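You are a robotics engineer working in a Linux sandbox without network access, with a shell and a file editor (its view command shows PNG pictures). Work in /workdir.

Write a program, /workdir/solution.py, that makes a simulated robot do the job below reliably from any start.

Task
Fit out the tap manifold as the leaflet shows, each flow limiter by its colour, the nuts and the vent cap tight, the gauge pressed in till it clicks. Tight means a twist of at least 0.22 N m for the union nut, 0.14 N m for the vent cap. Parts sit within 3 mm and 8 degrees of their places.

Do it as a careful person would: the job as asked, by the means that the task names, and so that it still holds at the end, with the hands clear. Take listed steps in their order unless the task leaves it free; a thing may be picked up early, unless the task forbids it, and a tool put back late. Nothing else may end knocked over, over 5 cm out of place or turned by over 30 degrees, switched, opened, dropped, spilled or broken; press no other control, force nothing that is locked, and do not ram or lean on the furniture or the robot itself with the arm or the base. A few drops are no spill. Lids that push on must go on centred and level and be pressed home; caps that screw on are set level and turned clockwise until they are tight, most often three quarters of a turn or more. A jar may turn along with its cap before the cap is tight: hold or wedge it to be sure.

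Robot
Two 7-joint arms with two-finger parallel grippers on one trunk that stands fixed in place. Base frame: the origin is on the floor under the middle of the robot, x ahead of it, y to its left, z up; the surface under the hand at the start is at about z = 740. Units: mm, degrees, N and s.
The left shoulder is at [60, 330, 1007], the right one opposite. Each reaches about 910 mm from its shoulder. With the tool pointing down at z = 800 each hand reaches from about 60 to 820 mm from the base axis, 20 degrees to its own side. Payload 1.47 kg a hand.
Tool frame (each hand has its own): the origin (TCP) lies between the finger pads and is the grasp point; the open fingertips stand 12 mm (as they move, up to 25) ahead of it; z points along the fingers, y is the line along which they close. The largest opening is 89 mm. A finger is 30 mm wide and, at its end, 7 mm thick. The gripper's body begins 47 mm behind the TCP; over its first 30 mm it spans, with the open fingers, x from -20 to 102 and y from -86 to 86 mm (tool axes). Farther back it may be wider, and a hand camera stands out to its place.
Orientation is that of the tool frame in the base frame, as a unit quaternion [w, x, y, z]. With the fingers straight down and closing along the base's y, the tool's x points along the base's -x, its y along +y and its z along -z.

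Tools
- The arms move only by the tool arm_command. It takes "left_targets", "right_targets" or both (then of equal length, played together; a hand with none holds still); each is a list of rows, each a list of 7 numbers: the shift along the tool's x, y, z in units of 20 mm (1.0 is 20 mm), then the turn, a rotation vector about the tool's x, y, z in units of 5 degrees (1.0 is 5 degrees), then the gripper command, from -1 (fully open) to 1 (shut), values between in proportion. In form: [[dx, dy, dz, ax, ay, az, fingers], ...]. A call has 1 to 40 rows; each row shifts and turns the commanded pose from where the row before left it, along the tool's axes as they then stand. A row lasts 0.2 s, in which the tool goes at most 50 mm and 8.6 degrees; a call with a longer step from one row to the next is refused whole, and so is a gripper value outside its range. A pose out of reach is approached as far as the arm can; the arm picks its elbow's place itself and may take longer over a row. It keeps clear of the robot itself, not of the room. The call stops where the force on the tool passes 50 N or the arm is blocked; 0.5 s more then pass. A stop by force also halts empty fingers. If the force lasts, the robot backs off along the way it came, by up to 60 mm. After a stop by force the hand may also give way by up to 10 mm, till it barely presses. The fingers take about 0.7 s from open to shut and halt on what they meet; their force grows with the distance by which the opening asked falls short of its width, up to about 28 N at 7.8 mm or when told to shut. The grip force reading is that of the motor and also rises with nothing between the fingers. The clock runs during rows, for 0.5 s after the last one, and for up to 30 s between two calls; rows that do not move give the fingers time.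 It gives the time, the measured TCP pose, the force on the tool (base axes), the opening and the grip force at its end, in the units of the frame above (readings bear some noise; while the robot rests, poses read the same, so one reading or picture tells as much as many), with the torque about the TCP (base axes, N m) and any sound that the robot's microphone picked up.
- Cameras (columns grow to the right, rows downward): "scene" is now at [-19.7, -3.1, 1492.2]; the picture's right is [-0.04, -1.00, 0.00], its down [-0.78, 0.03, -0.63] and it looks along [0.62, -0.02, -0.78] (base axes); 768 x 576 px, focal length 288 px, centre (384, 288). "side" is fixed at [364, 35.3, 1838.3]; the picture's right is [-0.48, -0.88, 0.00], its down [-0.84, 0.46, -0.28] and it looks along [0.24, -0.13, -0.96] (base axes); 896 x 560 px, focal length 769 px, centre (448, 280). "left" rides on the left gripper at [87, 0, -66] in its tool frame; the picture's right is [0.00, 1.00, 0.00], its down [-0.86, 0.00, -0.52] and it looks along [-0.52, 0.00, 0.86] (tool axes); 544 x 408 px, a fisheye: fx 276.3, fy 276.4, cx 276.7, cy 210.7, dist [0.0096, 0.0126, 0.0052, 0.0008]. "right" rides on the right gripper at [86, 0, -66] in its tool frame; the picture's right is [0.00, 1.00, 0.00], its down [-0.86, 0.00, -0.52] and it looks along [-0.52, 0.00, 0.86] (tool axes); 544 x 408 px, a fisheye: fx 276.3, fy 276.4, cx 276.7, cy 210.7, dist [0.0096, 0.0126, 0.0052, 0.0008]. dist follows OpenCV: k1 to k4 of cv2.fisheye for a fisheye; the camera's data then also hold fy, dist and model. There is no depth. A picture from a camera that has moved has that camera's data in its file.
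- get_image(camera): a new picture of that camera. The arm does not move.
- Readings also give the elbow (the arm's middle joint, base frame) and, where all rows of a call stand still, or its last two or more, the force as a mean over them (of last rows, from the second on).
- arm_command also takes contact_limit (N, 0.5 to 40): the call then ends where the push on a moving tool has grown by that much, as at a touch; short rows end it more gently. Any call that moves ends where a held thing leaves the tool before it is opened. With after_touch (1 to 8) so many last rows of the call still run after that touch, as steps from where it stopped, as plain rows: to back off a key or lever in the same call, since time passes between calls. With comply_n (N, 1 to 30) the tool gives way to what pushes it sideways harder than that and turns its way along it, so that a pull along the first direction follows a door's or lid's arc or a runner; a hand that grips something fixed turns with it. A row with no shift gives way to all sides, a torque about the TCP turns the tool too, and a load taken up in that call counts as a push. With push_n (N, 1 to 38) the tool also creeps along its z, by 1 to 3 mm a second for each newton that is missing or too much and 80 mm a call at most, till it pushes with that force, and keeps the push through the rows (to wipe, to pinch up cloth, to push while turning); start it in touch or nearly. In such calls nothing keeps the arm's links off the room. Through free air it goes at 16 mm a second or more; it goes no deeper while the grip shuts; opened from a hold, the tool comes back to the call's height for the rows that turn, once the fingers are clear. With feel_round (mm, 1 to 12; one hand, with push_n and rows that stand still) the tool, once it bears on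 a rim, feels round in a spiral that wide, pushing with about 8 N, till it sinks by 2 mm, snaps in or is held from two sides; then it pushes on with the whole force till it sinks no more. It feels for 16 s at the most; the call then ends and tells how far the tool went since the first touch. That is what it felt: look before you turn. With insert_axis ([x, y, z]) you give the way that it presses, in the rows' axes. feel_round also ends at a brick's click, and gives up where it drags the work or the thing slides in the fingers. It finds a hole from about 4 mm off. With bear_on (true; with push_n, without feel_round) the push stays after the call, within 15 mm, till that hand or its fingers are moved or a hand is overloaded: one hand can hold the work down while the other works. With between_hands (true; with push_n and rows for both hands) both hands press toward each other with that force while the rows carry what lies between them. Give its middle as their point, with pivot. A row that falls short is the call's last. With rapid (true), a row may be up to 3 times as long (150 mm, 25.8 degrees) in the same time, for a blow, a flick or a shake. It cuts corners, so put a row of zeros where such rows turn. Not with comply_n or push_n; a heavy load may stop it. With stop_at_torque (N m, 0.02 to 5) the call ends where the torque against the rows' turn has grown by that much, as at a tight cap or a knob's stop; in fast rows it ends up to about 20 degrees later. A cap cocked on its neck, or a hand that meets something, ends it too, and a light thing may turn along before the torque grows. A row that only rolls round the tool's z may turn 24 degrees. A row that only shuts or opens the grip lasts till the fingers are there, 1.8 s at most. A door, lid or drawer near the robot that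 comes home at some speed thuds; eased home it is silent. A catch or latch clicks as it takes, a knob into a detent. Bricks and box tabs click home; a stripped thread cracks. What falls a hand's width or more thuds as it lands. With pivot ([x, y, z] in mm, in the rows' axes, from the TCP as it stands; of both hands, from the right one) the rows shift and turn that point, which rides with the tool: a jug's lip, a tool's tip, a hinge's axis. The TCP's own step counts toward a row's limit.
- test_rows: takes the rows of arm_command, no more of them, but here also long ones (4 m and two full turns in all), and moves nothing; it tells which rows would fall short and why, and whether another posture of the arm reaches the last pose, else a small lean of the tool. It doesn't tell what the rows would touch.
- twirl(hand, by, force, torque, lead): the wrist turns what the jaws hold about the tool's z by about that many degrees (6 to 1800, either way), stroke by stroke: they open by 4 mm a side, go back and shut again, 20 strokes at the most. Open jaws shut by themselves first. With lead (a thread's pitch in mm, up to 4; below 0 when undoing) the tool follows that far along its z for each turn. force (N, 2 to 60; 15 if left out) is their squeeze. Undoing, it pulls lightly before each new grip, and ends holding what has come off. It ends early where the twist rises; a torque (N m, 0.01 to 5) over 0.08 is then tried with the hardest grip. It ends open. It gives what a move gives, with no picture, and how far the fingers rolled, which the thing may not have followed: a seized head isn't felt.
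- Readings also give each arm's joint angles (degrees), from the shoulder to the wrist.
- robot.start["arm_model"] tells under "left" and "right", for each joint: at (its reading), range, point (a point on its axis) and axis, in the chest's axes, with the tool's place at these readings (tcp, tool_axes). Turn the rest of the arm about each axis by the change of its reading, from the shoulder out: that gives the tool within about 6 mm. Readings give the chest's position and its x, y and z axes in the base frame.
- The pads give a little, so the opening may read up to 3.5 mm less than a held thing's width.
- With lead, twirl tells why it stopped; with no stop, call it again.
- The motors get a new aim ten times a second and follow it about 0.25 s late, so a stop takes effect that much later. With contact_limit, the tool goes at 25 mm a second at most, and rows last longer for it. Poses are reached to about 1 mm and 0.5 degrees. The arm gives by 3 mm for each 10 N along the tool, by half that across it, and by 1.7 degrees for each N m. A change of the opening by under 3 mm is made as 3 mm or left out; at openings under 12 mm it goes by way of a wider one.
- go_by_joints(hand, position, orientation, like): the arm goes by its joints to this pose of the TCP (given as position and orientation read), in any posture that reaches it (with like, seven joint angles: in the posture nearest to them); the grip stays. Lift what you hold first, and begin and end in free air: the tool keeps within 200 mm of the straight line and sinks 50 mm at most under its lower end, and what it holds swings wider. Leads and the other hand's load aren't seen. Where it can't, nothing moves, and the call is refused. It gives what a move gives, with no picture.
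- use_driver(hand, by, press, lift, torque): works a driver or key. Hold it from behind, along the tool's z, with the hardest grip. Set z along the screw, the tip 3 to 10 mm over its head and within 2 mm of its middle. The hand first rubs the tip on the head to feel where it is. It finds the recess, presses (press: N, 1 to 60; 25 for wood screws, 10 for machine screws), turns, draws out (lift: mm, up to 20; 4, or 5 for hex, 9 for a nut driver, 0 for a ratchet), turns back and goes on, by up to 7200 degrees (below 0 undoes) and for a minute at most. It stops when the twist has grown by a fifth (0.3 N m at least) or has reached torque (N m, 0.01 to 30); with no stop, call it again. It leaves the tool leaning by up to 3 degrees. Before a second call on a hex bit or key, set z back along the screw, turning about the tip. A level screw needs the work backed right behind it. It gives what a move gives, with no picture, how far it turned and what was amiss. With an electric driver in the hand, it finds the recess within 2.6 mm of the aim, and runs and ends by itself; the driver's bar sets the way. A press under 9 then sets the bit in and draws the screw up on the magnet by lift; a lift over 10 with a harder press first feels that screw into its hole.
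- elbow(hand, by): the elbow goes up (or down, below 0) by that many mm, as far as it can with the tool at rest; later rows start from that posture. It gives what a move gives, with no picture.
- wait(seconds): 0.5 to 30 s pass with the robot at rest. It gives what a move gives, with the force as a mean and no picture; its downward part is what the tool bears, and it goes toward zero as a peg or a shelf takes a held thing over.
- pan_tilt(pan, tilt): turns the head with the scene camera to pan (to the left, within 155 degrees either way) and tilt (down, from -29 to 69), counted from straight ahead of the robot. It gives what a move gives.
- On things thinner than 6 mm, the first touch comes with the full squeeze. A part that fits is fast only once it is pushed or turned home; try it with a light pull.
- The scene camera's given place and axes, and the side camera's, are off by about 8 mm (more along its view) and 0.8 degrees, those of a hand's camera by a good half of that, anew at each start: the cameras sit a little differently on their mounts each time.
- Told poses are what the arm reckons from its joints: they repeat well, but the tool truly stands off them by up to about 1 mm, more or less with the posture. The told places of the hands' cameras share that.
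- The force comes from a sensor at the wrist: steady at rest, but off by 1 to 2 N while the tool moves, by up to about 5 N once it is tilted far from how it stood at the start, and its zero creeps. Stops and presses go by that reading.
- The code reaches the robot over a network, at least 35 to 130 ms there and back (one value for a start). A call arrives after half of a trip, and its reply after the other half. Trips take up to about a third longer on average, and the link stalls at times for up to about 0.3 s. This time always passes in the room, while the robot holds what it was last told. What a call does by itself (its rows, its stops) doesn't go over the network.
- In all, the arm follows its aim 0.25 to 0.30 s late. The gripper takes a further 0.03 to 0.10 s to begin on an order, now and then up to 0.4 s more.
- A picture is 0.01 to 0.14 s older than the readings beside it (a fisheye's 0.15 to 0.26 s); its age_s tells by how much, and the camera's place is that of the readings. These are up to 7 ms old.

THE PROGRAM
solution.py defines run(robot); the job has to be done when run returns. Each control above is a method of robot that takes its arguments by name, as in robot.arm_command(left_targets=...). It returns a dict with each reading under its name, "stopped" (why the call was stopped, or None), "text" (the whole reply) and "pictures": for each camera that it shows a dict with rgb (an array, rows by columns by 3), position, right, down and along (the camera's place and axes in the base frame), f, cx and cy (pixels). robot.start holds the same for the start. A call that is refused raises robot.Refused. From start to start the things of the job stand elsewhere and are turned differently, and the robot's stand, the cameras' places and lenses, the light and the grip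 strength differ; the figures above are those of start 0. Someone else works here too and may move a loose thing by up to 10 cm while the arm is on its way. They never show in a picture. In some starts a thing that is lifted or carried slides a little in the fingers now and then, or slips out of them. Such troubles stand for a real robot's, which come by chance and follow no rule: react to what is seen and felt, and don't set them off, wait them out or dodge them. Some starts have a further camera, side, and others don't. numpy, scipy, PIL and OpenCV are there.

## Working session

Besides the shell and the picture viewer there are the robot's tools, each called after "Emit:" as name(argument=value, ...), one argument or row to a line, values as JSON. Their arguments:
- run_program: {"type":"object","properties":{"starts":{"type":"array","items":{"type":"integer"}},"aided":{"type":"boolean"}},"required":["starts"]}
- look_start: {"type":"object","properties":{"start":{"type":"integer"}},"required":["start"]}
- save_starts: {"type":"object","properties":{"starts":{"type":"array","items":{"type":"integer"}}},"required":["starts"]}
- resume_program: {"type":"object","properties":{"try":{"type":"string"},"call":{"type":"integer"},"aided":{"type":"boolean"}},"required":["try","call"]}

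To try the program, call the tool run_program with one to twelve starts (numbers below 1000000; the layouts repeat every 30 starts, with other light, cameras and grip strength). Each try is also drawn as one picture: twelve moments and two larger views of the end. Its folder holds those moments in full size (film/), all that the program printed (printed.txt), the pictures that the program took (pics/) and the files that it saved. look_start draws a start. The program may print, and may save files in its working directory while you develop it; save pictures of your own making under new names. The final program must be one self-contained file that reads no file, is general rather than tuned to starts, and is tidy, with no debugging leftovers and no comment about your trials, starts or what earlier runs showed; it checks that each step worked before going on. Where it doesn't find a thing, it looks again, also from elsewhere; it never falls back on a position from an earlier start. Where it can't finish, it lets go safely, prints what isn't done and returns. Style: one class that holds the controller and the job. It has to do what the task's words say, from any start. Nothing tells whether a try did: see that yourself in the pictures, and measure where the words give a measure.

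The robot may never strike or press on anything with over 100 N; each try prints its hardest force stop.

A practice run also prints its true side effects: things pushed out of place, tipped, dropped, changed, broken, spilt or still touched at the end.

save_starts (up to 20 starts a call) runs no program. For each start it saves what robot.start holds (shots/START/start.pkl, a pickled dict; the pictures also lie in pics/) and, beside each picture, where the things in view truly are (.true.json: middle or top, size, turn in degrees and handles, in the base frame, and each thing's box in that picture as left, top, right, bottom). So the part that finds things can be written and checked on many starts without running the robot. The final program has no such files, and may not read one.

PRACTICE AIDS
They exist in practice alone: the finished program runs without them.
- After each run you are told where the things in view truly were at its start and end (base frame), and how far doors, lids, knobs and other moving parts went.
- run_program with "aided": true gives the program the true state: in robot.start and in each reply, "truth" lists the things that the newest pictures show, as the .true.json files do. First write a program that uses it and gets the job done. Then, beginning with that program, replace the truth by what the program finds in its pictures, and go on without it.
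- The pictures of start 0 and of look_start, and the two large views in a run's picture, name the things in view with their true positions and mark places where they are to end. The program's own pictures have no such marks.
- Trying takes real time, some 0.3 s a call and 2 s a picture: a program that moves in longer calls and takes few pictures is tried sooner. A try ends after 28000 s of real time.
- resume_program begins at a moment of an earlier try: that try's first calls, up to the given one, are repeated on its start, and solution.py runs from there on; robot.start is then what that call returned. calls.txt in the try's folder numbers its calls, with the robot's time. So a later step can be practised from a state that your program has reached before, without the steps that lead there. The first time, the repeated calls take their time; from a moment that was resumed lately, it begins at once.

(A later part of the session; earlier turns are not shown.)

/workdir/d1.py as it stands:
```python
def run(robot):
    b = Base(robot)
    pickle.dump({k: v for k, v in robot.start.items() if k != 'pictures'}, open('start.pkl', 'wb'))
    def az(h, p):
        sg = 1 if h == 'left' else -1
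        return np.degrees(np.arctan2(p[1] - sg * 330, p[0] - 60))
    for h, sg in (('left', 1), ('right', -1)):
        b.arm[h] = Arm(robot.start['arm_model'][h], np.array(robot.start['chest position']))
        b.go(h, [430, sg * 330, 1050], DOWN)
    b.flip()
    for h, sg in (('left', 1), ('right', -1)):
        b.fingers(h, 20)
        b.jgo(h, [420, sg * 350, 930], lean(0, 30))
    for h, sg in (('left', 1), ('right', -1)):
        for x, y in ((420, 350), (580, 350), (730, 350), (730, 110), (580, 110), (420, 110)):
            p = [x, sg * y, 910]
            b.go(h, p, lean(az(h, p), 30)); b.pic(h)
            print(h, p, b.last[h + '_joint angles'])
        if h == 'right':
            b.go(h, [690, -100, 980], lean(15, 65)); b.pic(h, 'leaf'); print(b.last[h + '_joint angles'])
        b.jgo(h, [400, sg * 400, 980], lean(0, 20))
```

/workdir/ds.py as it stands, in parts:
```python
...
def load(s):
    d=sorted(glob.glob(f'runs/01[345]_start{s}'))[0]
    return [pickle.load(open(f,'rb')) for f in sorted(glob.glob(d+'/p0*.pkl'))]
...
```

View /workdir/tmp/a.png

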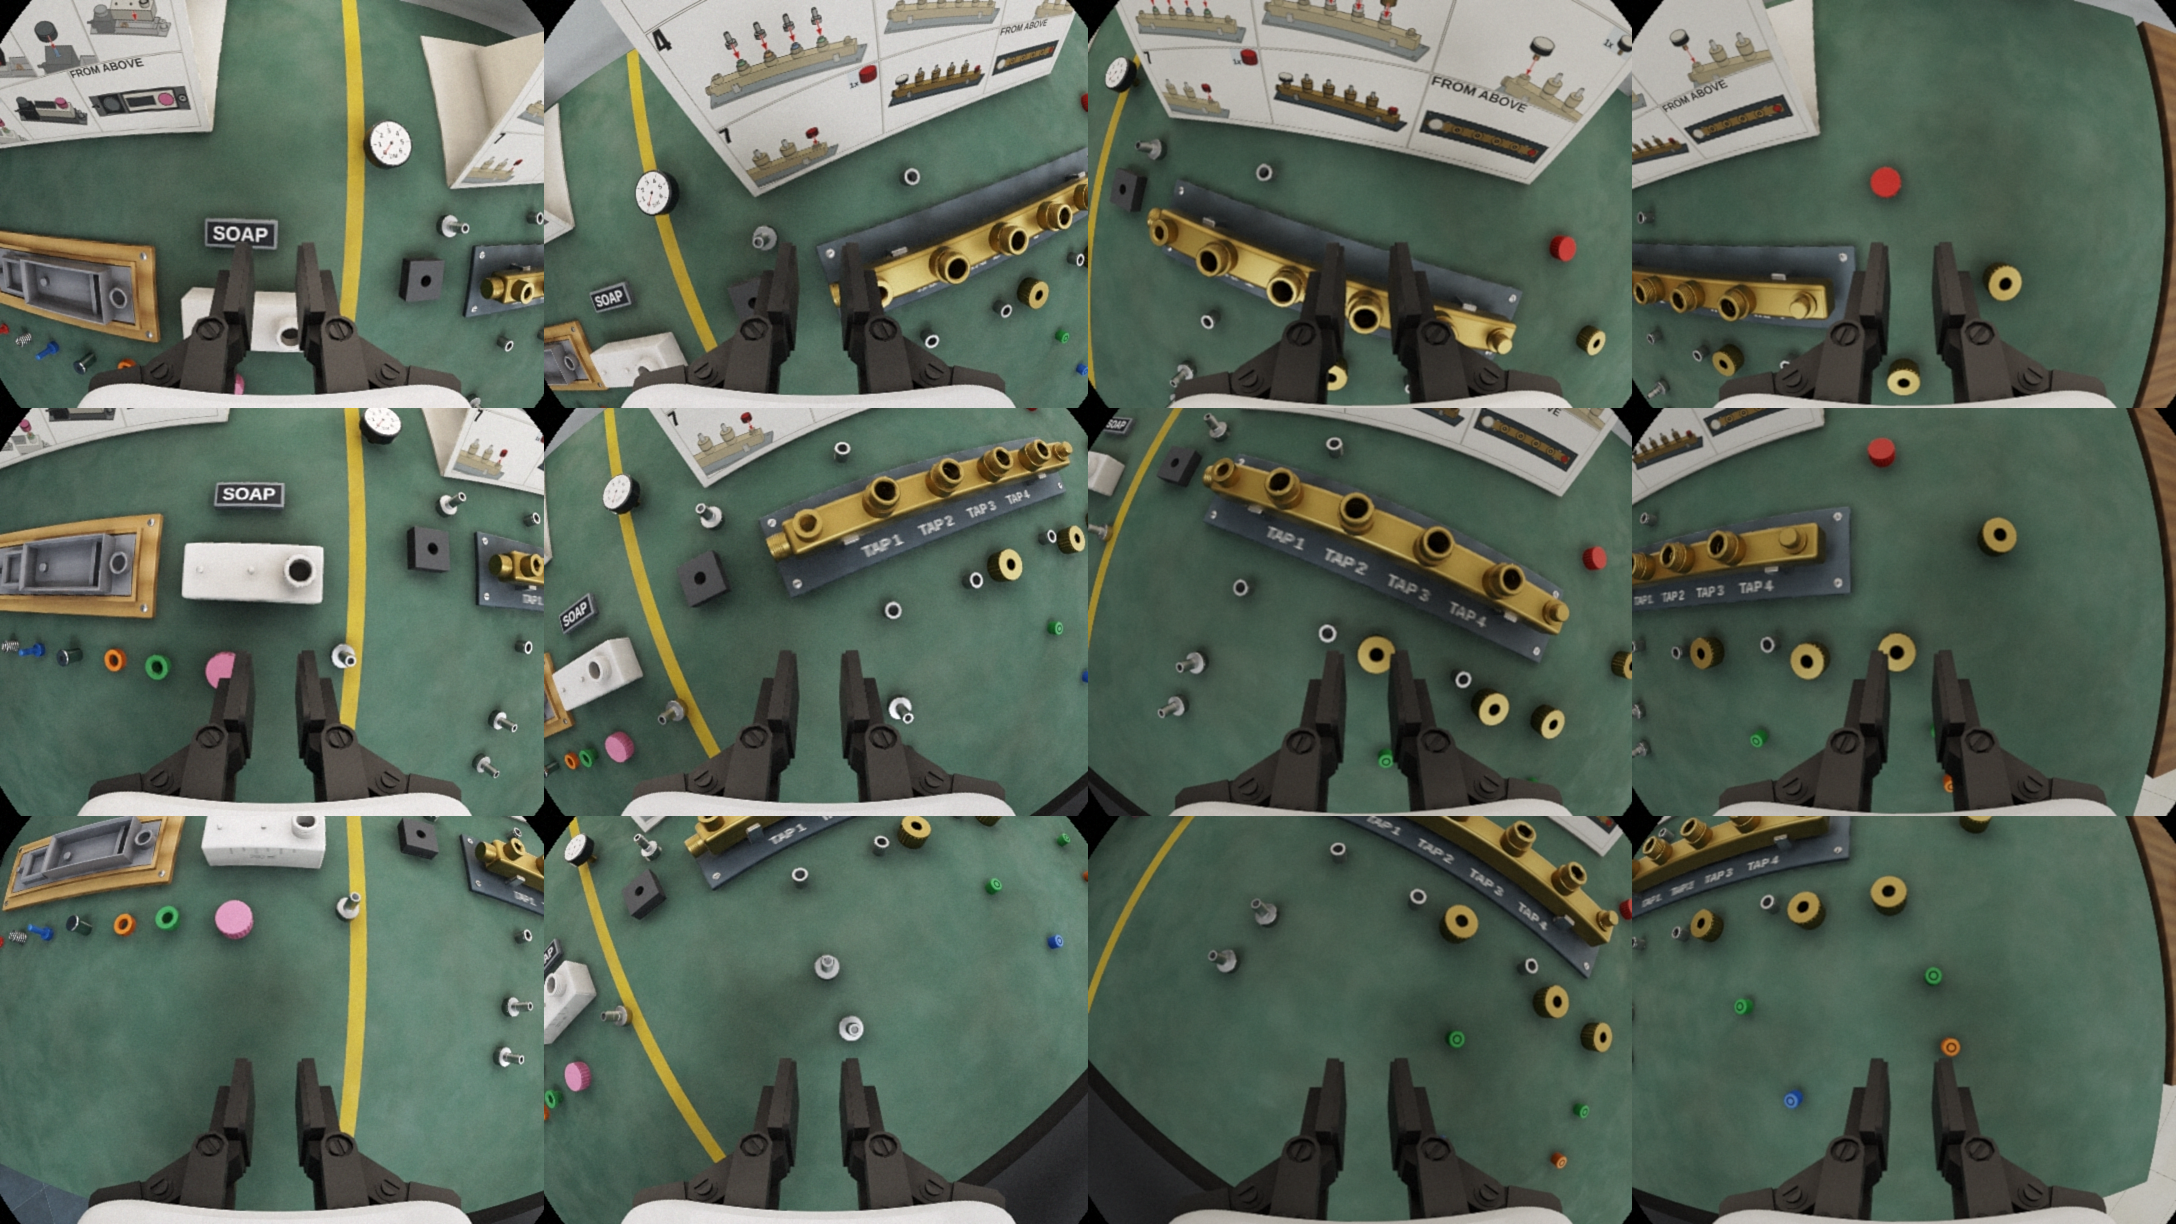

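View /workdir/tmp/b.png

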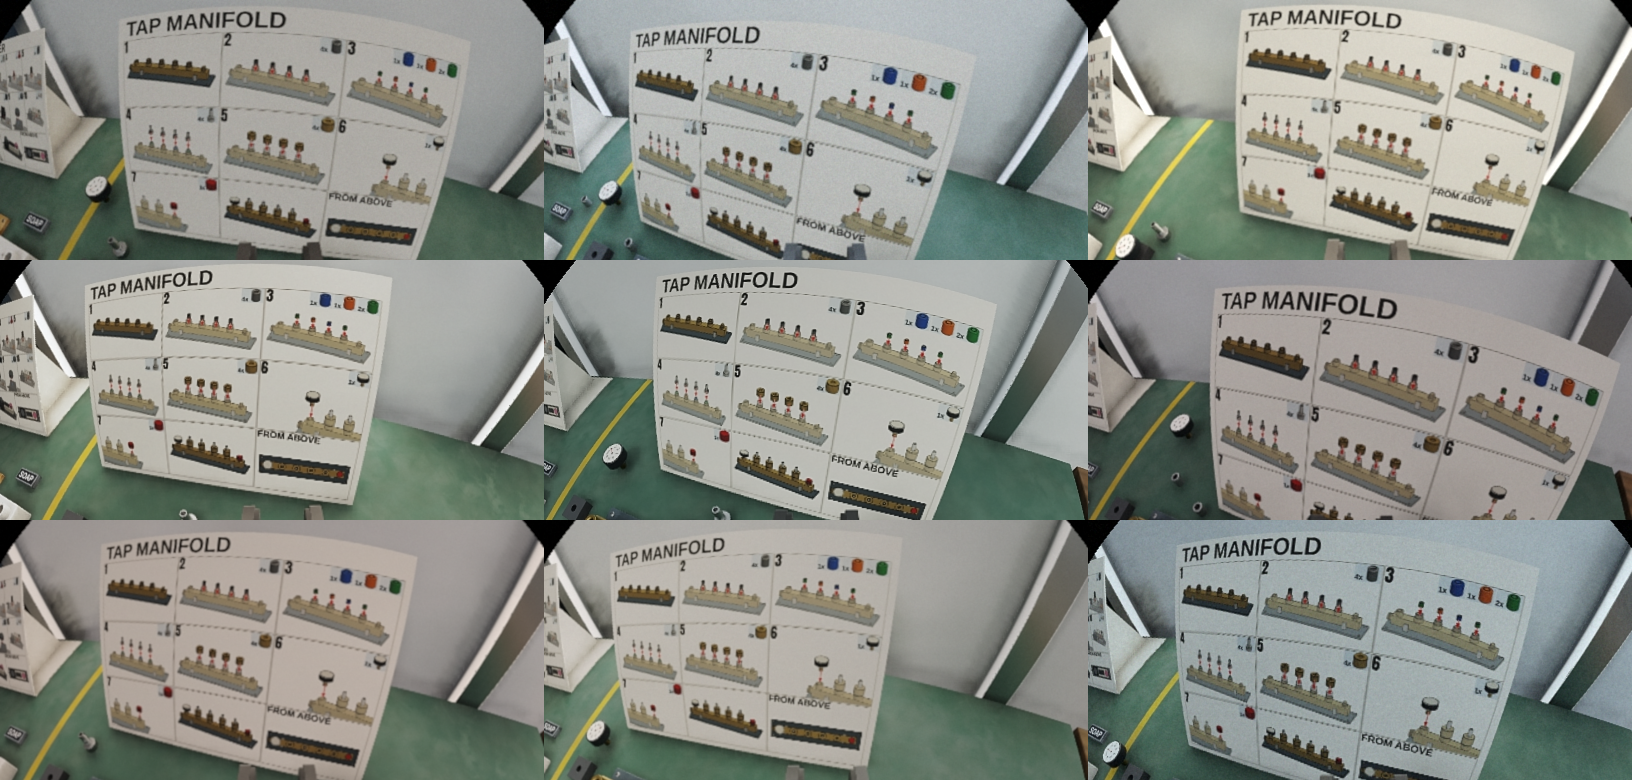

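```bash
cd /workdir; sed -i 's/^def run(robot):/def print(*a): pass\ndef run(robot):/' d1.py; cat base.py d1.py > solution.py; python - <<'EOF'
import cv2,numpy as np,glob,pickle
ims=[]
for f in sorted(glob.glob('runs/00[678]*/p[0-9]*.pkl')+glob.glob('runs/01[12]*/p[0-9]*.pkl')):
    if not any(k in f for k in('held','hover','_in','_on')): continue
    im=pickle.load(open(f,'rb'))['pic']['rgb'][...,::-1].copy(); im=cv2.resize(im[190:370,187:367],(300,300),interpolation=cv2.INTER_CUBIC)
    cv2.putText(im,f.split('/')[-1][5:-4],(5,20),0,0.6,(0,255,255),2); ims.append(im)
while len(ims)%6: ims.append(ims[0]*0)
cv2.imwrite('tmp/a.png',np.vstack([np.hstack(ims[i:i+6]) for i in range(0,len(ims),6)]))
EOF
```

```text
(no output)
```

View /workdir/tmp/a.png

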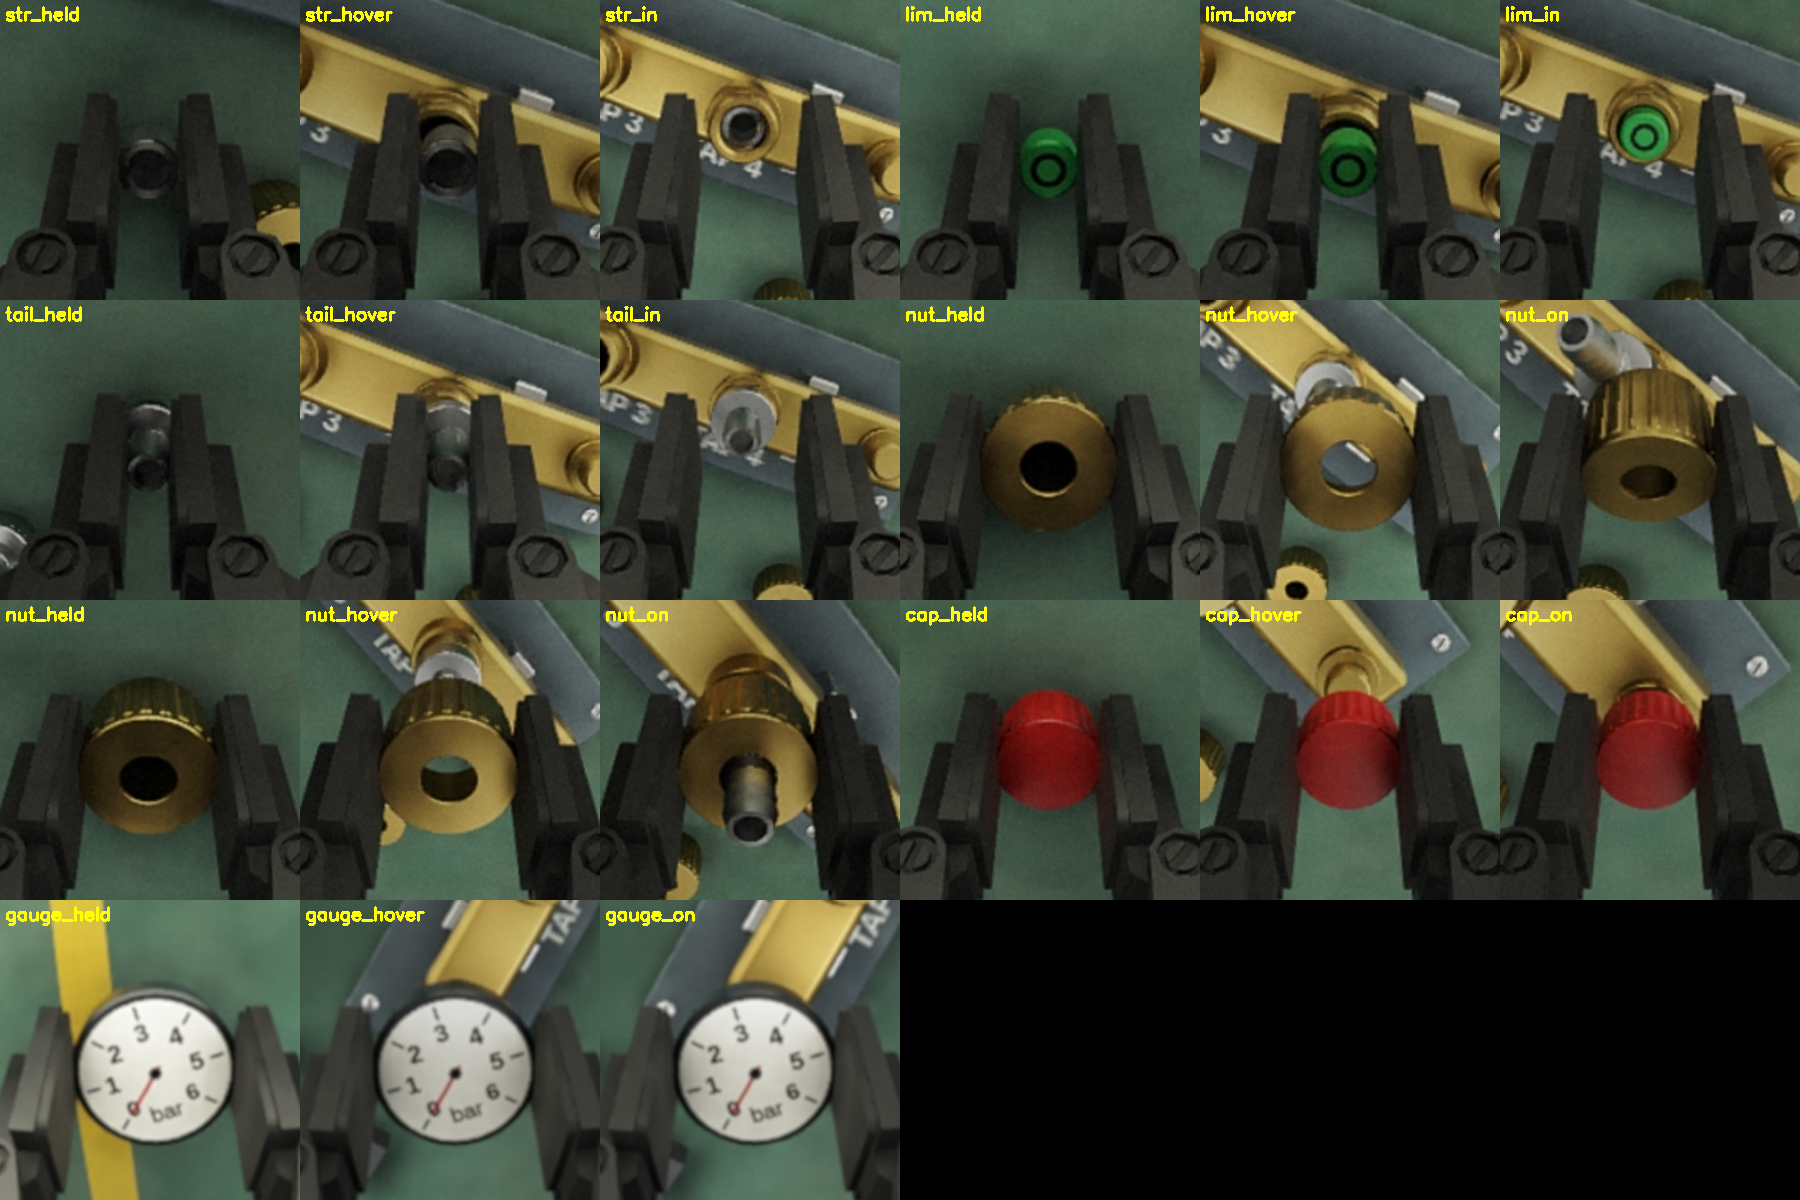

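Emit:
run_program(
  starts=[40,41,42,43,44,45,46,47,48,49],
  aided=true,
)

```text
start 40: the program ran to its end; ended at 55 s after 48 calls; force stops 0; side effects: none; picture: runs/014_start40/film.png
truly, at the start (base frame, mm): mesh strainer middle [617.0, 130.0, 750.0], turned -20.0 degrees; green flow limiter middle [455.0, 44.0, 748.0], turned -138.0 degrees; hose tail middle [559.0, 364.0, 760.0], turned 169.0 degrees; mesh strainer middle [568.0, 250.0, 750.0], turned 30.0 degrees; orange flow limiter middle [624.0, -258.0, 748.0], turned -115.0 degrees; hose tail middle [790.0, 35.0, 760.0], turned -3.0 degrees; mesh strainer middle [631.0, 380.0, 750.0], turned 127.0 degrees; blue flow limiter middle [407.0, 25.0, 748.0], turned 103.0 degrees; hose tail middle [793.0, 210.0, 760.0], turned -166.0 degrees; mesh strainer middle [561.0, 126.0, 750.0], turned -123.0 degrees; green flow limiter middle [421.0, -169.0, 748.0], turned -154.0 degrees; hose tail middle [492.0, 259.0, 760.0], turned -94.0 degrees; union nut middle [539.0, 73.0, 752.0], turned -147.0 degrees; union nut middle [591.0, -55.0, 752.0], turned -56.0 degrees; union nut middle [583.0, -138.0, 752.0], turned 27.0 degrees; union nut middle [709.0, -268.0, 752.0], turned -177.0 degrees
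truly, at the end (base frame, mm): mesh strainer middle [617.0, 130.0, 750.0], turned -20.0 degrees; green flow limiter middle [455.0, 44.0, 748.0], turned -138.0 degrees; hose tail middle [559.0, 364.0, 760.0], turned 169.0 degrees; mesh strainer middle [568.0, 250.0, 750.0], turned 30.0 degrees; orange flow limiter middle [624.0, -258.0, 748.0], turned -115.0 degrees; hose tail middle [790.0, 35.0, 760.0], turned -3.0 degrees; mesh strainer middle [631.0, 380.0, 750.0], turned 127.0 degrees; blue flow limiter middle [407.0, 25.0, 748.0], turned 103.0 degrees; hose tail middle [793.0, 210.0, 760.0], turned -166.0 degrees; mesh strainer middle [561.0, 126.0, 750.0], turned -123.0 degrees; green flow limiter middle [421.0, -169.0, 748.0], turned -154.0 degrees; hose tail middle [492.0, 259.0, 760.0], turned -94.0 degrees; union nut middle [539.0, 73.0, 752.0], turned -147.0 degrees; union nut middle [591.0, -55.0, 752.0], turned -56.0 degrees; union nut middle [583.0, -138.0, 752.0], turned 27.0 degrees; union nut middle [709.0, -268.0, 752.0], turned -177.0 degrees

start 41: the program ran to its end; ended at 57 s after 48 calls; force stops 0; side effects: none; picture: runs/014_start41/film.png
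truly, at the start (base frame, mm): mesh strainer middle [673.0, 353.0, 750.0], turned -171.0 degrees; green flow limiter middle [661.0, -234.0, 748.0], turned 48.0 degrees; hose tail middle [665.0, 295.0, 760.0], turned 98.0 degrees; mesh strainer middle [557.0, 122.0, 750.0], turned 75.0 degrees; orange flow limiter middle [532.0, -239.0, 748.0], turned -124.0 degrees; hose tail middle [566.0, -38.0, 760.0], turned -155.0 degrees; mesh strainer middle [611.0, -88.0, 750.0], turned 80.0 degrees; blue flow limiter middle [544.0, -92.0, 748.0], turned -106.0 degrees; hose tail middle [504.0, 172.0, 760.0], turned -77.0 degrees; mesh strainer middle [477.0, 274.0, 750.0], turned -74.0 degrees; green flow limiter middle [481.0, -287.0, 748.0], turned 26.0 degrees; hose tail middle [625.0, -2.0, 760.0], turned -17.0 degrees; union nut middle [574.0, 23.0, 752.0], turned -88.0 degrees; union nut middle [659.0, -53.0, 752.0], turned -166.0 degrees; union nut middle [634.0, -152.0, 752.0], turned 56.0 degrees; union nut middle [778.0, -308.0, 752.0], turned -3.0 degrees
truly, at the end (base frame, mm): mesh strainer middle [673.0, 353.0, 750.0], turned -171.0 degrees; green flow limiter middle [661.0, -234.0, 748.0], turned 48.0 degrees; hose tail middle [665.0, 295.0, 760.0], turned 98.0 degrees; mesh strainer middle [557.0, 122.0, 750.0], turned 75.0 degrees; orange flow limiter middle [532.0, -239.0, 748.0], turned -124.0 degrees; hose tail middle [566.0, -38.0, 760.0], turned -155.0 degrees; mesh strainer middle [611.0, -88.0, 750.0], turned 80.0 degrees; blue flow limiter middle [544.0, -92.0, 748.0], turned -106.0 degrees; hose tail middle [504.0, 172.0, 760.0], turned -77.0 degrees; mesh strainer middle [477.0, 274.0, 750.0], turned -74.0 degrees; green flow limiter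 middle [481.0, -287.0, 748.0], turned 26.0 degrees; hose tail middle [625.0, -2.0, 760.0], turned -17.0 degrees; union nut middle [574.0, 23.0, 752.0], turned -88.0 degrees; union nut middle [659.0, -53.0, 752.0], turned -166.0 degrees; union nut middle [634.0, -152.0, 752.0], turned 56.0 degrees; union nut middle [778.0, -308.0, 752.0], turned -3.0 degrees

start 42: the program ran to its end; ended at 59 s after 48 calls; force stops 0; side effects: none; picture: runs/014_start42/film.png
truly, at the start (base frame, mm): mesh strainer middle [489.0, 210.0, 750.0], turned 98.0 degrees; green flow limiter middle [606.0, -53.0, 748.0], turned -115.0 degrees; hose tail middle [828.0, 175.0, 760.0], turned -131.0 degrees; mesh strainer middle [609.0, 375.0, 750.0], turned -120.0 degrees; orange flow limiter middle [502.0, -263.0, 748.0], turned -17.0 degrees; hose tail middle [500.0, 344.0, 760.0], turned 10.0 degrees; mesh strainer middle [679.0, 322.0, 750.0], turned 81.0 degrees; blue flow limiter middle [477.0, -7.0, 748.0], turned 24.0 degrees; hose tail middle [607.0, 27.0, 760.0], turned -8.0 degrees; mesh strainer middle [575.0, 285.0, 750.0], turned -19.0 degrees; green flow limiter middle [628.0, -243.0, 748.0], turned -71.0 degrees; hose tail middle [408.0, 131.0, 760.0], turned 74.0 degrees; union nut middle [557.0, 102.0, 752.0], turned 85.0 degrees; union nut middle [672.0, -62.0, 752.0], turned 83.0 degrees; union nut middle [639.0, -183.0, 752.0], turned -141.0 degrees; union nut middle [718.0, -260.0, 752.0], turned 72.0 degrees
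truly, at the end (base frame, mm): mesh strainer middle [489.0, 210.0, 750.0], turned 98.0 degrees; green flow limiter middle [606.0, -53.0, 748.0], turned -115.0 degrees; hose tail middle [828.0, 175.0, 760.0], turned -131.0 degrees; mesh strainer middle [609.0, 375.0, 750.0], turned -120.0 degrees; orange flow limiter middle [502.0, -263.0, 748.0], turned -17.0 degrees; hose tail middle [500.0, 344.0, 760.0], turned 10.0 degrees; mesh strainer middle [679.0, 322.0, 750.0], turned 81.0 degrees; blue flow limiter middle [477.0, -7.0, 748.0], turned 24.0 degrees; hose tail middle [607.0, 27.0, 760.0], turned -8.0 degrees; mesh strainer middle [575.0, 285.0, 750.0], turned -19.0 degrees; green flow limiter middle [628.0, -243.0, 748.0], turned -71.0 degrees; hose tail middle [408.0, 131.0, 760.0], turned 74.0 degrees; union nut middle [557.0, 102.0, 752.0], turned 85.0 degrees; union nut middle [672.0, -62.0, 752.0], turned 83.0 degrees; union nut middle [639.0, -183.0, 752.0], turned -141.0 degrees; union nut middle [718.0, -260.0, 752.0], turned 72.0 degrees

start 43: the program ran to its end; ended at 59 s after 48 calls; force stops 0; side effects: none; picture: runs/014_start43/film.png
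truly, at the start (base frame, mm): mesh strainer middle [518.0, 123.0, 750.0], turned -151.0 degrees; green flow limiter middle [383.0, 18.0, 748.0], turned -16.0 degrees; hose tail middle [765.0, 289.0, 760.0], turned 123.0 degrees; mesh strainer middle [507.0, 398.0, 750.0], turned -10.0 degrees; orange flow limiter middle [462.0, -109.0, 748.0], turned 45.0 degrees; hose tail middle [410.0, 213.0, 760.0], turned -90.0 degrees; mesh strainer middle [577.0, -8.0, 750.0], turned -12.0 degrees; blue flow limiter middle [516.0, -140.0, 748.0], turned -80.0 degrees; hose tail middle [619.0, 83.0, 760.0], turned 72.0 degrees; mesh strainer middle [748.0, 129.0, 750.0], turned 1.0 degrees; green flow limiter middle [508.0, -248.0, 748.0], turned 65.0 degrees; hose tail middle [521.0, 333.0, 760.0], turned 36.0 degrees; union nut middle [596.0, -57.0, 752.0], turned 79.0 degrees; union nut middle [592.0, -128.0, 752.0], turned -99.0 degrees; union nut middle [695.0, -192.0, 752.0], turned -64.0 degrees; union nut middle [614.0, -285.0, 752.0], turned -96.0 degrees
truly, at the end (base frame, mm): mesh strainer middle [518.0, 123.0, 750.0], turned -151.0 degrees; green flow limiter middle [383.0, 18.0, 748.0], turned -16.0 degrees; hose tail middle [765.0, 289.0, 760.0], turned 123.0 degrees; mesh strainer middle [507.0, 398.0, 750.0], turned -10.0 degrees; orange flow limiter middle [462.0, -109.0, 748.0], turned 45.0 degrees; hose tail middle [410.0, 213.0, 760.0], turned -90.0 degrees; mesh strainer middle [577.0, -8.0, 750.0], turned -12.0 degrees; blue flow limiter middle [516.0, -140.0, 748.0], turned -80.0 degrees; hose tail middle [619.0, 83.0, 760.0], turned 72.0 degrees; mesh strainer middle [748.0, 129.0, 750.0], turned 1.0 degrees; green flow limiter middle [508.0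, -248.0, 748.0], turned 65.0 degrees; hose tail middle [521.0, 333.0, 760.0], turned 36.0 degrees; union nut middle [596.0, -57.0, 752.0], turned 79.0 degrees; union nut middle [592.0, -128.0, 752.0], turned -99.0 degrees; union nut middle [695.0, -192.0, 752.0], turned -64.0 degrees; union nut middle [614.0, -285.0, 752.0], turned -96.0 degrees

start 44: the program ran to its end; ended at 54 s after 48 calls; force stops 0; side effects: none; picture: runs/014_start44/film.png
truly, at the start (base frame, mm): mesh strainer middle [559.0, -83.0, 750.0], turned 110.0 degrees; green flow limiter middle [467.0, -230.0, 748.0], turned -160.0 degrees; hose tail middle [558.0, 156.0, 760.0], turned 95.0 degrees; mesh strainer middle [456.0, 100.0, 750.0], turned -93.0 degrees; orange flow limiter middle [415.0, -262.0, 748.0], turned 110.0 degrees; hose tail middle [557.0, -21.0, 760.0], turned 38.0 degrees; mesh strainer middle [784.0, 136.0, 750.0], turned -56.0 degrees; blue flow limiter middle [710.0, -362.0, 748.0], turned 171.0 degrees; hose tail middle [496.0, -128.0, 760.0], turned 30.0 degrees; mesh strainer middle [510.0, 253.0, 750.0], turned -100.0 degrees; green flow limiter middle [505.0, -283.0, 748.0], turned 54.0 degrees; hose tail middle [585.0, 93.0, 760.0], turned -116.0 degrees; union nut middle [602.0, -133.0, 752.0], turned 100.0 degrees; union nut middle [598.0, -215.0, 752.0], turned 70.0 degrees; union nut middle [540.0, -351.0, 752.0], turned -102.0 degrees; union nut middle [641.0, -419.0, 752.0], turned -53.0 degrees
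truly, at the end (base frame, mm): mesh strainer middle [559.0, -83.0, 750.0], turned 110.0 degrees; green flow limiter middle [467.0, -230.0, 748.0], turned -160.0 degrees; hose tail middle [558.0, 156.0, 760.0], turned 95.0 degrees; mesh strainer middle [456.0, 100.0, 750.0], turned -93.0 degrees; orange flow limiter middle [415.0, -262.0, 748.0], turned 110.0 degrees; hose tail middle [557.0, -21.0, 760.0], turned 38.0 degrees; mesh strainer middle [784.0, 136.0, 750.0], turned -56.0 degrees; blue flow limiter middle [710.0, -362.0, 748.0], turned 171.0 degrees; hose tail middle [496.0, -128.0, 760.0], turned 30.0 degrees; mesh strainer middle [510.0, 253.0, 750.0], turned -100.0 degrees; green flow limiter middle [505.0, -283.0, 748.0], turned 54.0 degrees; hose tail middle [585.0, 93.0, 760.0], turned -116.0 degrees; union nut middle [602.0, -133.0, 752.0], turned 100.0 degrees; union nut middle [598.0, -215.0, 752.0], turned 70.0 degrees; union nut middle [540.0, -351.0, 752.0], turned -102.0 degrees; union nut middle [641.0, -419.0, 752.0], turned -53.0 degrees

start 45: the program ran to its end; ended at 55 s after 48 calls; force stops 0; side effects: none; picture: runs/014_start45/film.png
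truly, at the start (base frame, mm): mesh strainer middle [558.0, 212.0, 750.0], turned 108.0 degrees; green flow limiter middle [425.0, -104.0, 748.0], turned 76.0 degrees; hose tail middle [595.0, 96.0, 760.0], turned -98.0 degrees; mesh strainer middle [595.0, 284.0, 750.0], turned -143.0 degrees; orange flow limiter middle [464.0, -293.0, 748.0], turned -176.0 degrees; hose tail middle [492.0, 102.0, 760.0], turned -177.0 degrees; mesh strainer middle [606.0, 185.0, 750.0], turned 141.0 degrees; blue flow limiter middle [563.0, -144.0, 748.0], turned -111.0 degrees; hose tail middle [426.0, -16.0, 760.0], turned 56.0 degrees; mesh strainer middle [588.0, 13.0, 750.0], turned -83.0 degrees; green flow limiter middle [659.0, -231.0, 748.0], turned -81.0 degrees; hose tail middle [485.0, 297.0, 760.0], turned 89.0 degrees; union nut middle [577.0, -80.0, 752.0], turned -80.0 degrees; union nut middle [513.0, -66.0, 752.0], turned 79.0 degrees; union nut middle [580.0, -259.0, 752.0], turned -178.0 degrees; union nut middle [655.0, -314.0, 752.0], turned -131.0 degrees
truly, at the end (base frame, mm): mesh strainer middle [558.0, 212.0, 750.0], turned 108.0 degrees; green flow limiter middle [425.0, -104.0, 748.0], turned 76.0 degrees; hose tail middle [595.0, 96.0, 760.0], turned -98.0 degrees; mesh strainer middle [595.0, 284.0, 750.0], turned -143.0 degrees; orange flow limiter middle [464.0, -293.0, 748.0], turned -176.0 degrees; hose tail middle [492.0, 102.0, 760.0], turned -177.0 degrees; mesh strainer middle [606.0, 185.0, 750.0], turned 141.0 degrees; blue flow limiter middle [563.0, -144.0, 748.0], turned -111.0 degrees; hose tail middle [426.0, -16.0, 760.0], turned 56.0 degrees; mesh strainer middle [588.0, 13.0, 750.0], turned -83.0 degrees; green flow limiter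 middle [659.0, -231.0, 748.0], turned -81.0 degrees; hose tail middle [485.0, 297.0, 760.0], turned 89.0 degrees; union nut middle [577.0, -80.0, 752.0], turned -80.0 degrees; union nut middle [513.0, -66.0, 752.0], turned 79.0 degrees; union nut middle [580.0, -259.0, 752.0], turned -178.0 degrees; union nut middle [655.0, -314.0, 752.0], turned -131.0 degrees

start 46: the program ran to its end; ended at 55 s after 48 calls; force stops 0; side effects: none; picture: runs/014_start46/film.png
truly, at the start (base frame, mm): mesh strainer middle [488.0, 173.0, 750.0], turned -73.0 degrees; green flow limiter middle [516.0, -164.0, 748.0], turned -77.0 degrees; hose tail middle [500.0, -27.0, 760.0], turned 117.0 degrees; mesh strainer middle [487.0, 24.0, 750.0], turned 172.0 degrees; orange flow limiter middle [422.0, -382.0, 748.0], turned -131.0 degrees; hose tail middle [600.0, 39.0, 760.0], turned 11.0 degrees; mesh strainer middle [568.0, 210.0, 750.0], turned 11.0 degrees; blue flow limiter middle [469.0, -187.0, 748.0], turned -52.0 degrees; hose tail middle [628.0, -101.0, 760.0], turned 47.0 degrees; mesh strainer middle [768.0, -28.0, 750.0], turned 126.0 degrees; green flow limiter middle [498.0, -343.0, 748.0], turned -168.0 degrees; hose tail middle [637.0, 244.0, 760.0], turned 32.0 degrees; union nut middle [574.0, -115.0, 752.0], turned -70.0 degrees; union nut middle [574.0, -224.0, 752.0], turned -88.0 degrees; union nut middle [512.0, -271.0, 752.0], turned -80.0 degrees; union nut middle [608.0, -409.0, 752.0], turned -15.0 degrees
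truly, at the end (base frame, mm): mesh strainer middle [488.0, 173.0, 750.0], turned -73.0 degrees; green flow limiter middle [516.0, -164.0, 748.0], turned -77.0 degrees; hose tail middle [500.0, -27.0, 760.0], turned 117.0 degrees; mesh strainer middle [487.0, 24.0, 750.0], turned 172.0 degrees; orange flow limiter middle [422.0, -382.0, 748.0], turned -131.0 degrees; hose tail middle [600.0, 39.0, 760.0], turned 11.0 degrees; mesh strainer middle [568.0, 210.0, 750.0], turned 11.0 degrees; blue flow limiter middle [469.0, -187.0, 748.0], turned -52.0 degrees; hose tail middle [628.0, -101.0, 760.0], turned 47.0 degrees; mesh strainer middle [768.0, -28.0, 750.0], turned 126.0 degrees; green flow limiter middle [498.0, -343.0, 748.0], turned -168.0 degrees; hose tail middle [637.0, 244.0, 760.0], turned 32.0 degrees; union nut middle [574.0, -115.0, 752.0], turned -70.0 degrees; union nut middle [574.0, -224.0, 752.0], turned -88.0 degrees; union nut middle [512.0, -271.0, 752.0], turned -80.0 degrees; union nut middle [608.0, -409.0, 752.0], turned -15.0 degrees

start 47: the program ran to its end; ended at 57 s after 48 calls; force stops 0; side effects: none; picture: runs/014_start47/film.png
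truly, at the start (base frame, mm): mesh strainer middle [525.0, 170.0, 750.0], turned 96.0 degrees; green flow limiter middle [511.0, -75.0, 748.0], turned 29.0 degrees; hose tail middle [544.0, 253.0, 760.0], turned 48.0 degrees; mesh strainer middle [615.0, 289.0, 750.0], turned -105.0 degrees; orange flow limiter middle [474.0, -321.0, 748.0], turned 116.0 degrees; hose tail middle [556.0, -52.0, 760.0], turned 55.0 degrees; mesh strainer middle [590.0, 231.0, 750.0], turned -67.0 degrees; blue flow limiter middle [622.0, -311.0, 748.0], turned -45.0 degrees; hose tail middle [806.0, 148.0, 760.0], turned 135.0 degrees; mesh strainer middle [555.0, 137.0, 750.0], turned 81.0 degrees; green flow limiter middle [441.0, -189.0, 748.0], turned 87.0 degrees; hose tail middle [443.0, -73.0, 760.0], turned -170.0 degrees; union nut middle [571.0, -166.0, 752.0], turned -82.0 degrees; union nut middle [598.0, -223.0, 752.0], turned -86.0 degrees; union nut middle [551.0, -279.0, 752.0], turned 114.0 degrees; union nut middle [669.0, -371.0, 752.0], turned 18.0 degrees
truly, at the end (base frame, mm): mesh strainer middle [525.0, 170.0, 750.0], turned 96.0 degrees; green flow limiter middle [511.0, -75.0, 748.0], turned 29.0 degrees; hose tail middle [544.0, 253.0, 760.0], turned 48.0 degrees; mesh strainer middle [615.0, 289.0, 750.0], turned -105.0 degrees; orange flow limiter middle [474.0, -321.0, 748.0], turned 116.0 degrees; hose tail middle [556.0, -52.0, 760.0], turned 55.0 degrees; mesh strainer middle [590.0, 231.0, 750.0], turned -67.0 degrees; blue flow limiter middle [622.0, -311.0, 748.0], turned -45.0 degrees; hose tail middle [806.0, 148.0, 760.0], turned 135.0 degrees; mesh strainer middle [555.0, 137.0, 750.0], turned 81.0 degrees; green flow limiter middle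 [441.0, -189.0, 748.0], turned 87.0 degrees; hose tail middle [443.0, -73.0, 760.0], turned -170.0 degrees; union nut middle [571.0, -166.0, 752.0], turned -82.0 degrees; union nut middle [598.0, -223.0, 752.0], turned -86.0 degrees; union nut middle [551.0, -279.0, 752.0], turned 114.0 degrees; union nut middle [669.0, -371.0, 752.0], turned 18.0 degrees

start 48: the program ran to its end; ended at 52 s after 48 calls; force stops 0; side effects: none; picture: runs/014_start48/film.png
truly, at the start (base frame, mm): mesh strainer middle [598.0, 147.0, 750.0], turned -128.0 degrees; green flow limiter middle [529.0, -98.0, 748.0], turned -89.0 degrees; hose tail middle [505.0, 365.0, 760.0], turned -152.0 degrees; mesh strainer middle [422.0, 433.0, 750.0], turned 173.0 degrees; orange flow limiter middle [413.0, -187.0, 748.0], turned -64.0 degrees; hose tail middle [788.0, 266.0, 760.0], turned -63.0 degrees; mesh strainer middle [473.0, 118.0, 750.0], turned 97.0 degrees; blue flow limiter middle [521.0, 22.0, 748.0], turned 8.0 degrees; hose tail middle [529.0, 99.0, 760.0], turned -162.0 degrees; mesh strainer middle [632.0, 473.0, 750.0], turned 7.0 degrees; green flow limiter middle [549.0, -192.0, 748.0], turned -124.0 degrees; hose tail middle [824.0, 467.0, 760.0], turned 55.0 degrees; union nut middle [583.0, 13.0, 752.0], turned -70.0 degrees; union nut middle [589.0, -70.0, 752.0], turned 126.0 degrees; union nut middle [598.0, -168.0, 752.0], turned -115.0 degrees; union nut middle [591.0, -330.0, 752.0], turned -116.0 degrees
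truly, at the end (base frame, mm): mesh strainer middle [598.0, 147.0, 750.0], turned -128.0 degrees; green flow limiter middle [529.0, -98.0, 748.0], turned -89.0 degrees; hose tail middle [505.0, 365.0, 760.0], turned -152.0 degrees; mesh strainer middle [422.0, 433.0, 750.0], turned 173.0 degrees; orange flow limiter middle [413.0, -187.0, 748.0], turned -64.0 degrees; hose tail middle [788.0, 266.0, 760.0], turned -63.0 degrees; mesh strainer middle [473.0, 118.0, 750.0], turned 97.0 degrees; blue flow limiter middle [521.0, 22.0, 748.0], turned 8.0 degrees; hose tail middle [529.0, 99.0, 760.0], turned -162.0 degrees; mesh strainer middle [632.0, 473.0, 750.0], turned 7.0 degrees; green flow limiter middle [549.0, -192.0, 748.0], turned -124.0 degrees; hose tail middle [824.0, 467.0, 760.0], turned 55.0 degrees; union nut middle [583.0, 13.0, 752.0], turned -70.0 degrees; union nut middle [589.0, -70.0, 752.0], turned 126.0 degrees; union nut middle [598.0, -168.0, 752.0], turned -115.0 degrees; union nut middle [591.0, -330.0, 752.0], turned -116.0 degrees

start 49: the program ran to its end; ended at 56 s after 48 calls; force stops 0; side effects: none; picture: runs/014_start49/film.png
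truly, at the start (base frame, mm): mesh strainer middle [572.0, 109.0, 750.0], turned 42.0 degrees; green flow limiter middle [545.0, -186.0, 748.0], turned -1.0 degrees; hose tail middle [775.0, 402.0, 760.0], turned 68.0 degrees; mesh strainer middle [643.0, 391.0, 750.0], turned 62.0 degrees; orange flow limiter middle [580.0, -260.0, 748.0], turned -139.0 degrees; hose tail middle [451.0, 308.0, 760.0], turned 97.0 degrees; mesh strainer middle [510.0, 456.0, 750.0], turned 91.0 degrees; blue flow limiter middle [526.0, -22.0, 748.0], turned 122.0 degrees; hose tail middle [806.0, 70.0, 760.0], turned 124.0 degrees; mesh strainer middle [796.0, 196.0, 750.0], turned 55.0 degrees; green flow limiter middle [523.0, -101.0, 748.0], turned 80.0 degrees; hose tail middle [411.0, 78.0, 760.0], turned 165.0 degrees; union nut middle [471.0, 44.0, 752.0], turned 32.0 degrees; union nut middle [572.0, -16.0, 752.0], turned -95.0 degrees; union nut middle [728.0, -135.0, 752.0], turned -82.0 degrees; union nut middle [609.0, -202.0, 752.0], turned 101.0 degrees
truly, at the end (base frame, mm): mesh strainer middle [572.0, 109.0, 750.0], turned 42.0 degrees; green flow limiter middle [545.0, -186.0, 748.0], turned -1.0 degrees; hose tail middle [775.0, 402.0, 760.0], turned 68.0 degrees; mesh strainer middle [643.0, 391.0, 750.0], turned 62.0 degrees; orange flow limiter middle [580.0, -260.0, 748.0], turned -139.0 degrees; hose tail middle [451.0, 308.0, 760.0], turned 97.0 degrees; mesh strainer middle [510.0, 456.0, 750.0], turned 91.0 degrees; blue flow limiter middle [526.0, -22.0, 748.0], turned 122.0 degrees; hose tail middle [806.0, 70.0, 760.0], turned 124.0 degrees; mesh strainer middle [796.0, 196.0, 750.0], turned 55.0 degrees; green flow limiter middle [523.0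, -101.0, 748.0], turned 80.0 degrees; hose tail middle [411.0, 78.0, 760.0], turned 165.0 degrees; union nut middle [471.0, 44.0, 752.0], turned 32.0 degrees; union nut middle [572.0, -16.0, 752.0], turned -95.0 degrees; union nut middle [728.0, -135.0, 752.0], turned -82.0 degrees; union nut middle [609.0, -202.0, 752.0], turned 101.0 degrees
```

```bash
cd /workdir; cut -c1-190 runs/006*/printed.txt | tail -22; cut -c1-190 runs/007*/printed.txt;  cut -c1-190 runs/008*/printed.txt | tail -8
```

```text
wait r [ 450.3 -250.2  950.3] e [ 0.3 -0.2  0.3] F [-0.2, 0.1, 0.3] T [-0.01, 0.0, 0.0] op 88.9 0.1  []
down r [ 590.1 -208.7  777.1] e [ 0.17 -0.1   0.99] F [-0.1, 0.1, 0.1] T [-0.02, 0.0, -0.01] op 29.7 0.1  []
wait r [ 589.9 -208.8  777.2] e [-0.03 -0.2   1.09] F [-0.1, 0.2, 0.2] T [-0.03, 0.01, -0.01] op 29.7 0.0  []
shut r [ 590.  -208.7  777.4] e [ 0.07 -0.1   1.29] F [0.0, 0.1, 0.7] T [-0.02, 0.01, -0.01] op 16.1 27.9  []
hover r [ 681.7 -192.9  856.6] e [-0.43 -1.01  0.49] F [-0.1, -0.2, 0.1] T [0.02, 0.01, 0.01] op 16.1 27.8  []
in r [ 681.9 -192.8  855.2] e [-0.23 -0.91 13.09] F [-0.1, -0.2, 0.6] T [0.02, 0.03, 0.01] op 16.1 28.3 stopped in row 4 (right hand): the force on the tool changed by as much as was asked; 
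wait r [ 681.9 -192.8  855.2] e [0. 0. 0.] F [0.1, -0.2, 0.3] T [0.02, 0.04, 0.02] op 16.1 27.6  []
open r [ 682.  -192.8  855.2] e [0.1 0.  0. ] F [-0.1, -0.1, 0.2] T [0.01, 0.02, 0.01] op 26.0 0.0  []
down r [ 480.5 -174.1  774.9] e [-0.13  0.3   0.79] F [-0.2, -0.1, 0.1] T [0.02, -0.01, 0.01] op 29.9 0.1  []
wait r [ 480.4 -174.2  775. ] e [-0.23  0.2   0.89] F [0.0, 0.0, 0.1] T [0.0, 0.01, 0.0] op 29.9 0.1  []
shut r [ 480.6 -174.1  774. ] e [-0.03  0.3  -0.11] F [0.0, 0.0, 0.1] T [0.0, 0.01, 0.0] op 16.1 27.8  []
hover r [ 681.7 -191.6  853.6] e [-0.43  0.29 -0.51] F [0.0, -0.1, 0.2] T [0.01, 0.03, 0.01] op 16.1 27.9  []
in r [ 681.9 -190.9  847. ] e [-0.23  0.99  4.89] F [0.3, 0.5, 0.6] T [0.03, 0.04, 0.02] op 16.1 27.7 stopped in row 6 (right hand): the force on the tool changed by as much as was asked; th
wait r [ 681.9 -190.9  847. ] e [0. 0. 0.] F [0.5, 2.1, 0.4] T [0.08, 0.03, 0.02] op 16.1 28.0  []
open r [ 682.5 -191.7  846.6] e [ 0.6 -0.8 -0.4] F [0.1, 0.2, 0.1] T [-0.03, 0.03, -0.01] op 25.5 0.1  []
down r [490.4  52.  788.6] e [ 0.55 -0.02 -0.39] F [0.1, 0.1, 0.1] T [-0.02, 0.02, -0.01] op 25.5 0.1  []
wait r [490.4  51.9 788.8] e [ 0.55 -0.12 -0.19] F [0.1, 0.1, 0.0] T [-0.01, 0.02, 0.0] op 25.5 0.1  []
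shut r [490.4  51.9 789. ] e [ 0.55 -0.12  0.01] F [0.2, 0.2, 0.6] T [-0.01, 0.02, -0.01] op 12.1 28.0  []
hover r [ 680.2 -192.5  874.4] e [-0.11  0.05  0.41] F [-0.3, 2.4, 1.4] T [0.08, 0.0, -0.01] op 12.1 28.3  []
in r [ 680.2 -193.3  873.4] e [-0.11 -0.75 24.41] F [0.2, 0.8, 0.2] T [-0.11, 0.05, -0.05] op 12.1 27.7 stopped in row 3 (right hand): the force on the tool changed by as much as was asked; 
wait r [ 680.3 -193.1  873.5] e [0.1 0.2 0.1] F [-0.1, -0.1, 0.0] T [-0.03, 0.02, -0.01] op 12.1 27.5  []
open r [ 680.4 -193.2  873.6] e [0.2 0.1 0.2] F [-0.1, 0.2, 0.1] T [-0.03, 0.01, -0.02] op 25.5 0.1  []
down r [ 575.  -338.1  775.1] e [-1.73 -0.1   0.37] F [-0.3, 0.6, 0.0] T [-0.07, -0.01, -0.03] op 49.5 0.1  []
  settle [ 1.73  0.1  -0.37] -> [-0.57  1.1  -0.77]
  settle [-0.57  1.1  -0.77] -> [0.63 0.1  0.63]
  settle [0.63 0.1  0.63] -> [-0.57  0.2   0.53]
shut r [ 577.2 -338.1  774.8] e [-1.33 -1.4   0.57] F [0.3, 0.1, 0.3] T [-0.02, 0.06, -0.02] op 34.1 28.2  []
  settle [20.63 27.23  0.03] -> [ 6.73 15.13  0.03]
  settle [ 6.73 15.13  0.03] -> [ 4.63 11.53  0.03]
  settle [ 4.63 11.53  0.03] -> [2.73 8.83 0.63]
in1 r [ 670.  -214.8  893.3] e [-10.93 -19.23  23.57] F [0.2, 0.4, 1.5] T [0.02, -0.01, -0.01] op 34.1 28.0 stopped in row 7 (right hand): the force on the tool changed by as much as was ask
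in2 r [ 673.9 -206.7  866.3] e [ -7.03 -11.13  36.57] F [-0.3, 0.0, 0.6] T [-0.01, 0.07, 0.01] op 33.2 26.3 stopped in row 16 (right hand): the force on the tool changed by as much as was as
push r [ 673.9 -206.9  866. ] e [ 0.  -0.2 -0.3] F [-0.5, -0.1, 1.7] T [-0.01, 0.06, 0.0] op 33.2 26.0  []
big [-0.33 -0.31 -0.34] [-0.33 -0.21  0.26]
down r [ 581.7 -337.9  773.5] e [-0.44  0.1  -0.06] F [0.2, 0.1, -0.3] T [-0.01, 0.03, 0.0] op 49.5 0.1  []
shut r [ 581.7 -338.1  773.4] e [-0.44 -0.1  -0.16] F [0.3, 0.1, 0.0] T [-0.02, 0.05, -0.01] op 34.1 27.6  []
hover r [ 683.4 -191.3  895.9] e [-1.01  0.12 -0.66] F [0.2, 0.2, -1.0] T [-0.02, 0.04, 0.0] op 34.1 27.3  []
     [7.0, 28.3, 3.5, 94.3, 10.8, 46.4, -46.7]
in1 r [ 684.1 -191.7  868.2] e [-0.31 -0.28 -0.36] F [0.4, 0.2, -0.5] T [-0.03, 0.06, 0.0] op 34.1 28.1  []
in2 r [ 683.7 -190.8  848.4] e [-0.71  0.62 19.84] F [0.4, 0.3, 0.2] T [-0.06, 0.07, 0.01] op 33.7 27.5 stopped in row 13 (right hand): the force on the tool changed by as much as was asked;
[ 684.41 -191.42  848.56]
```

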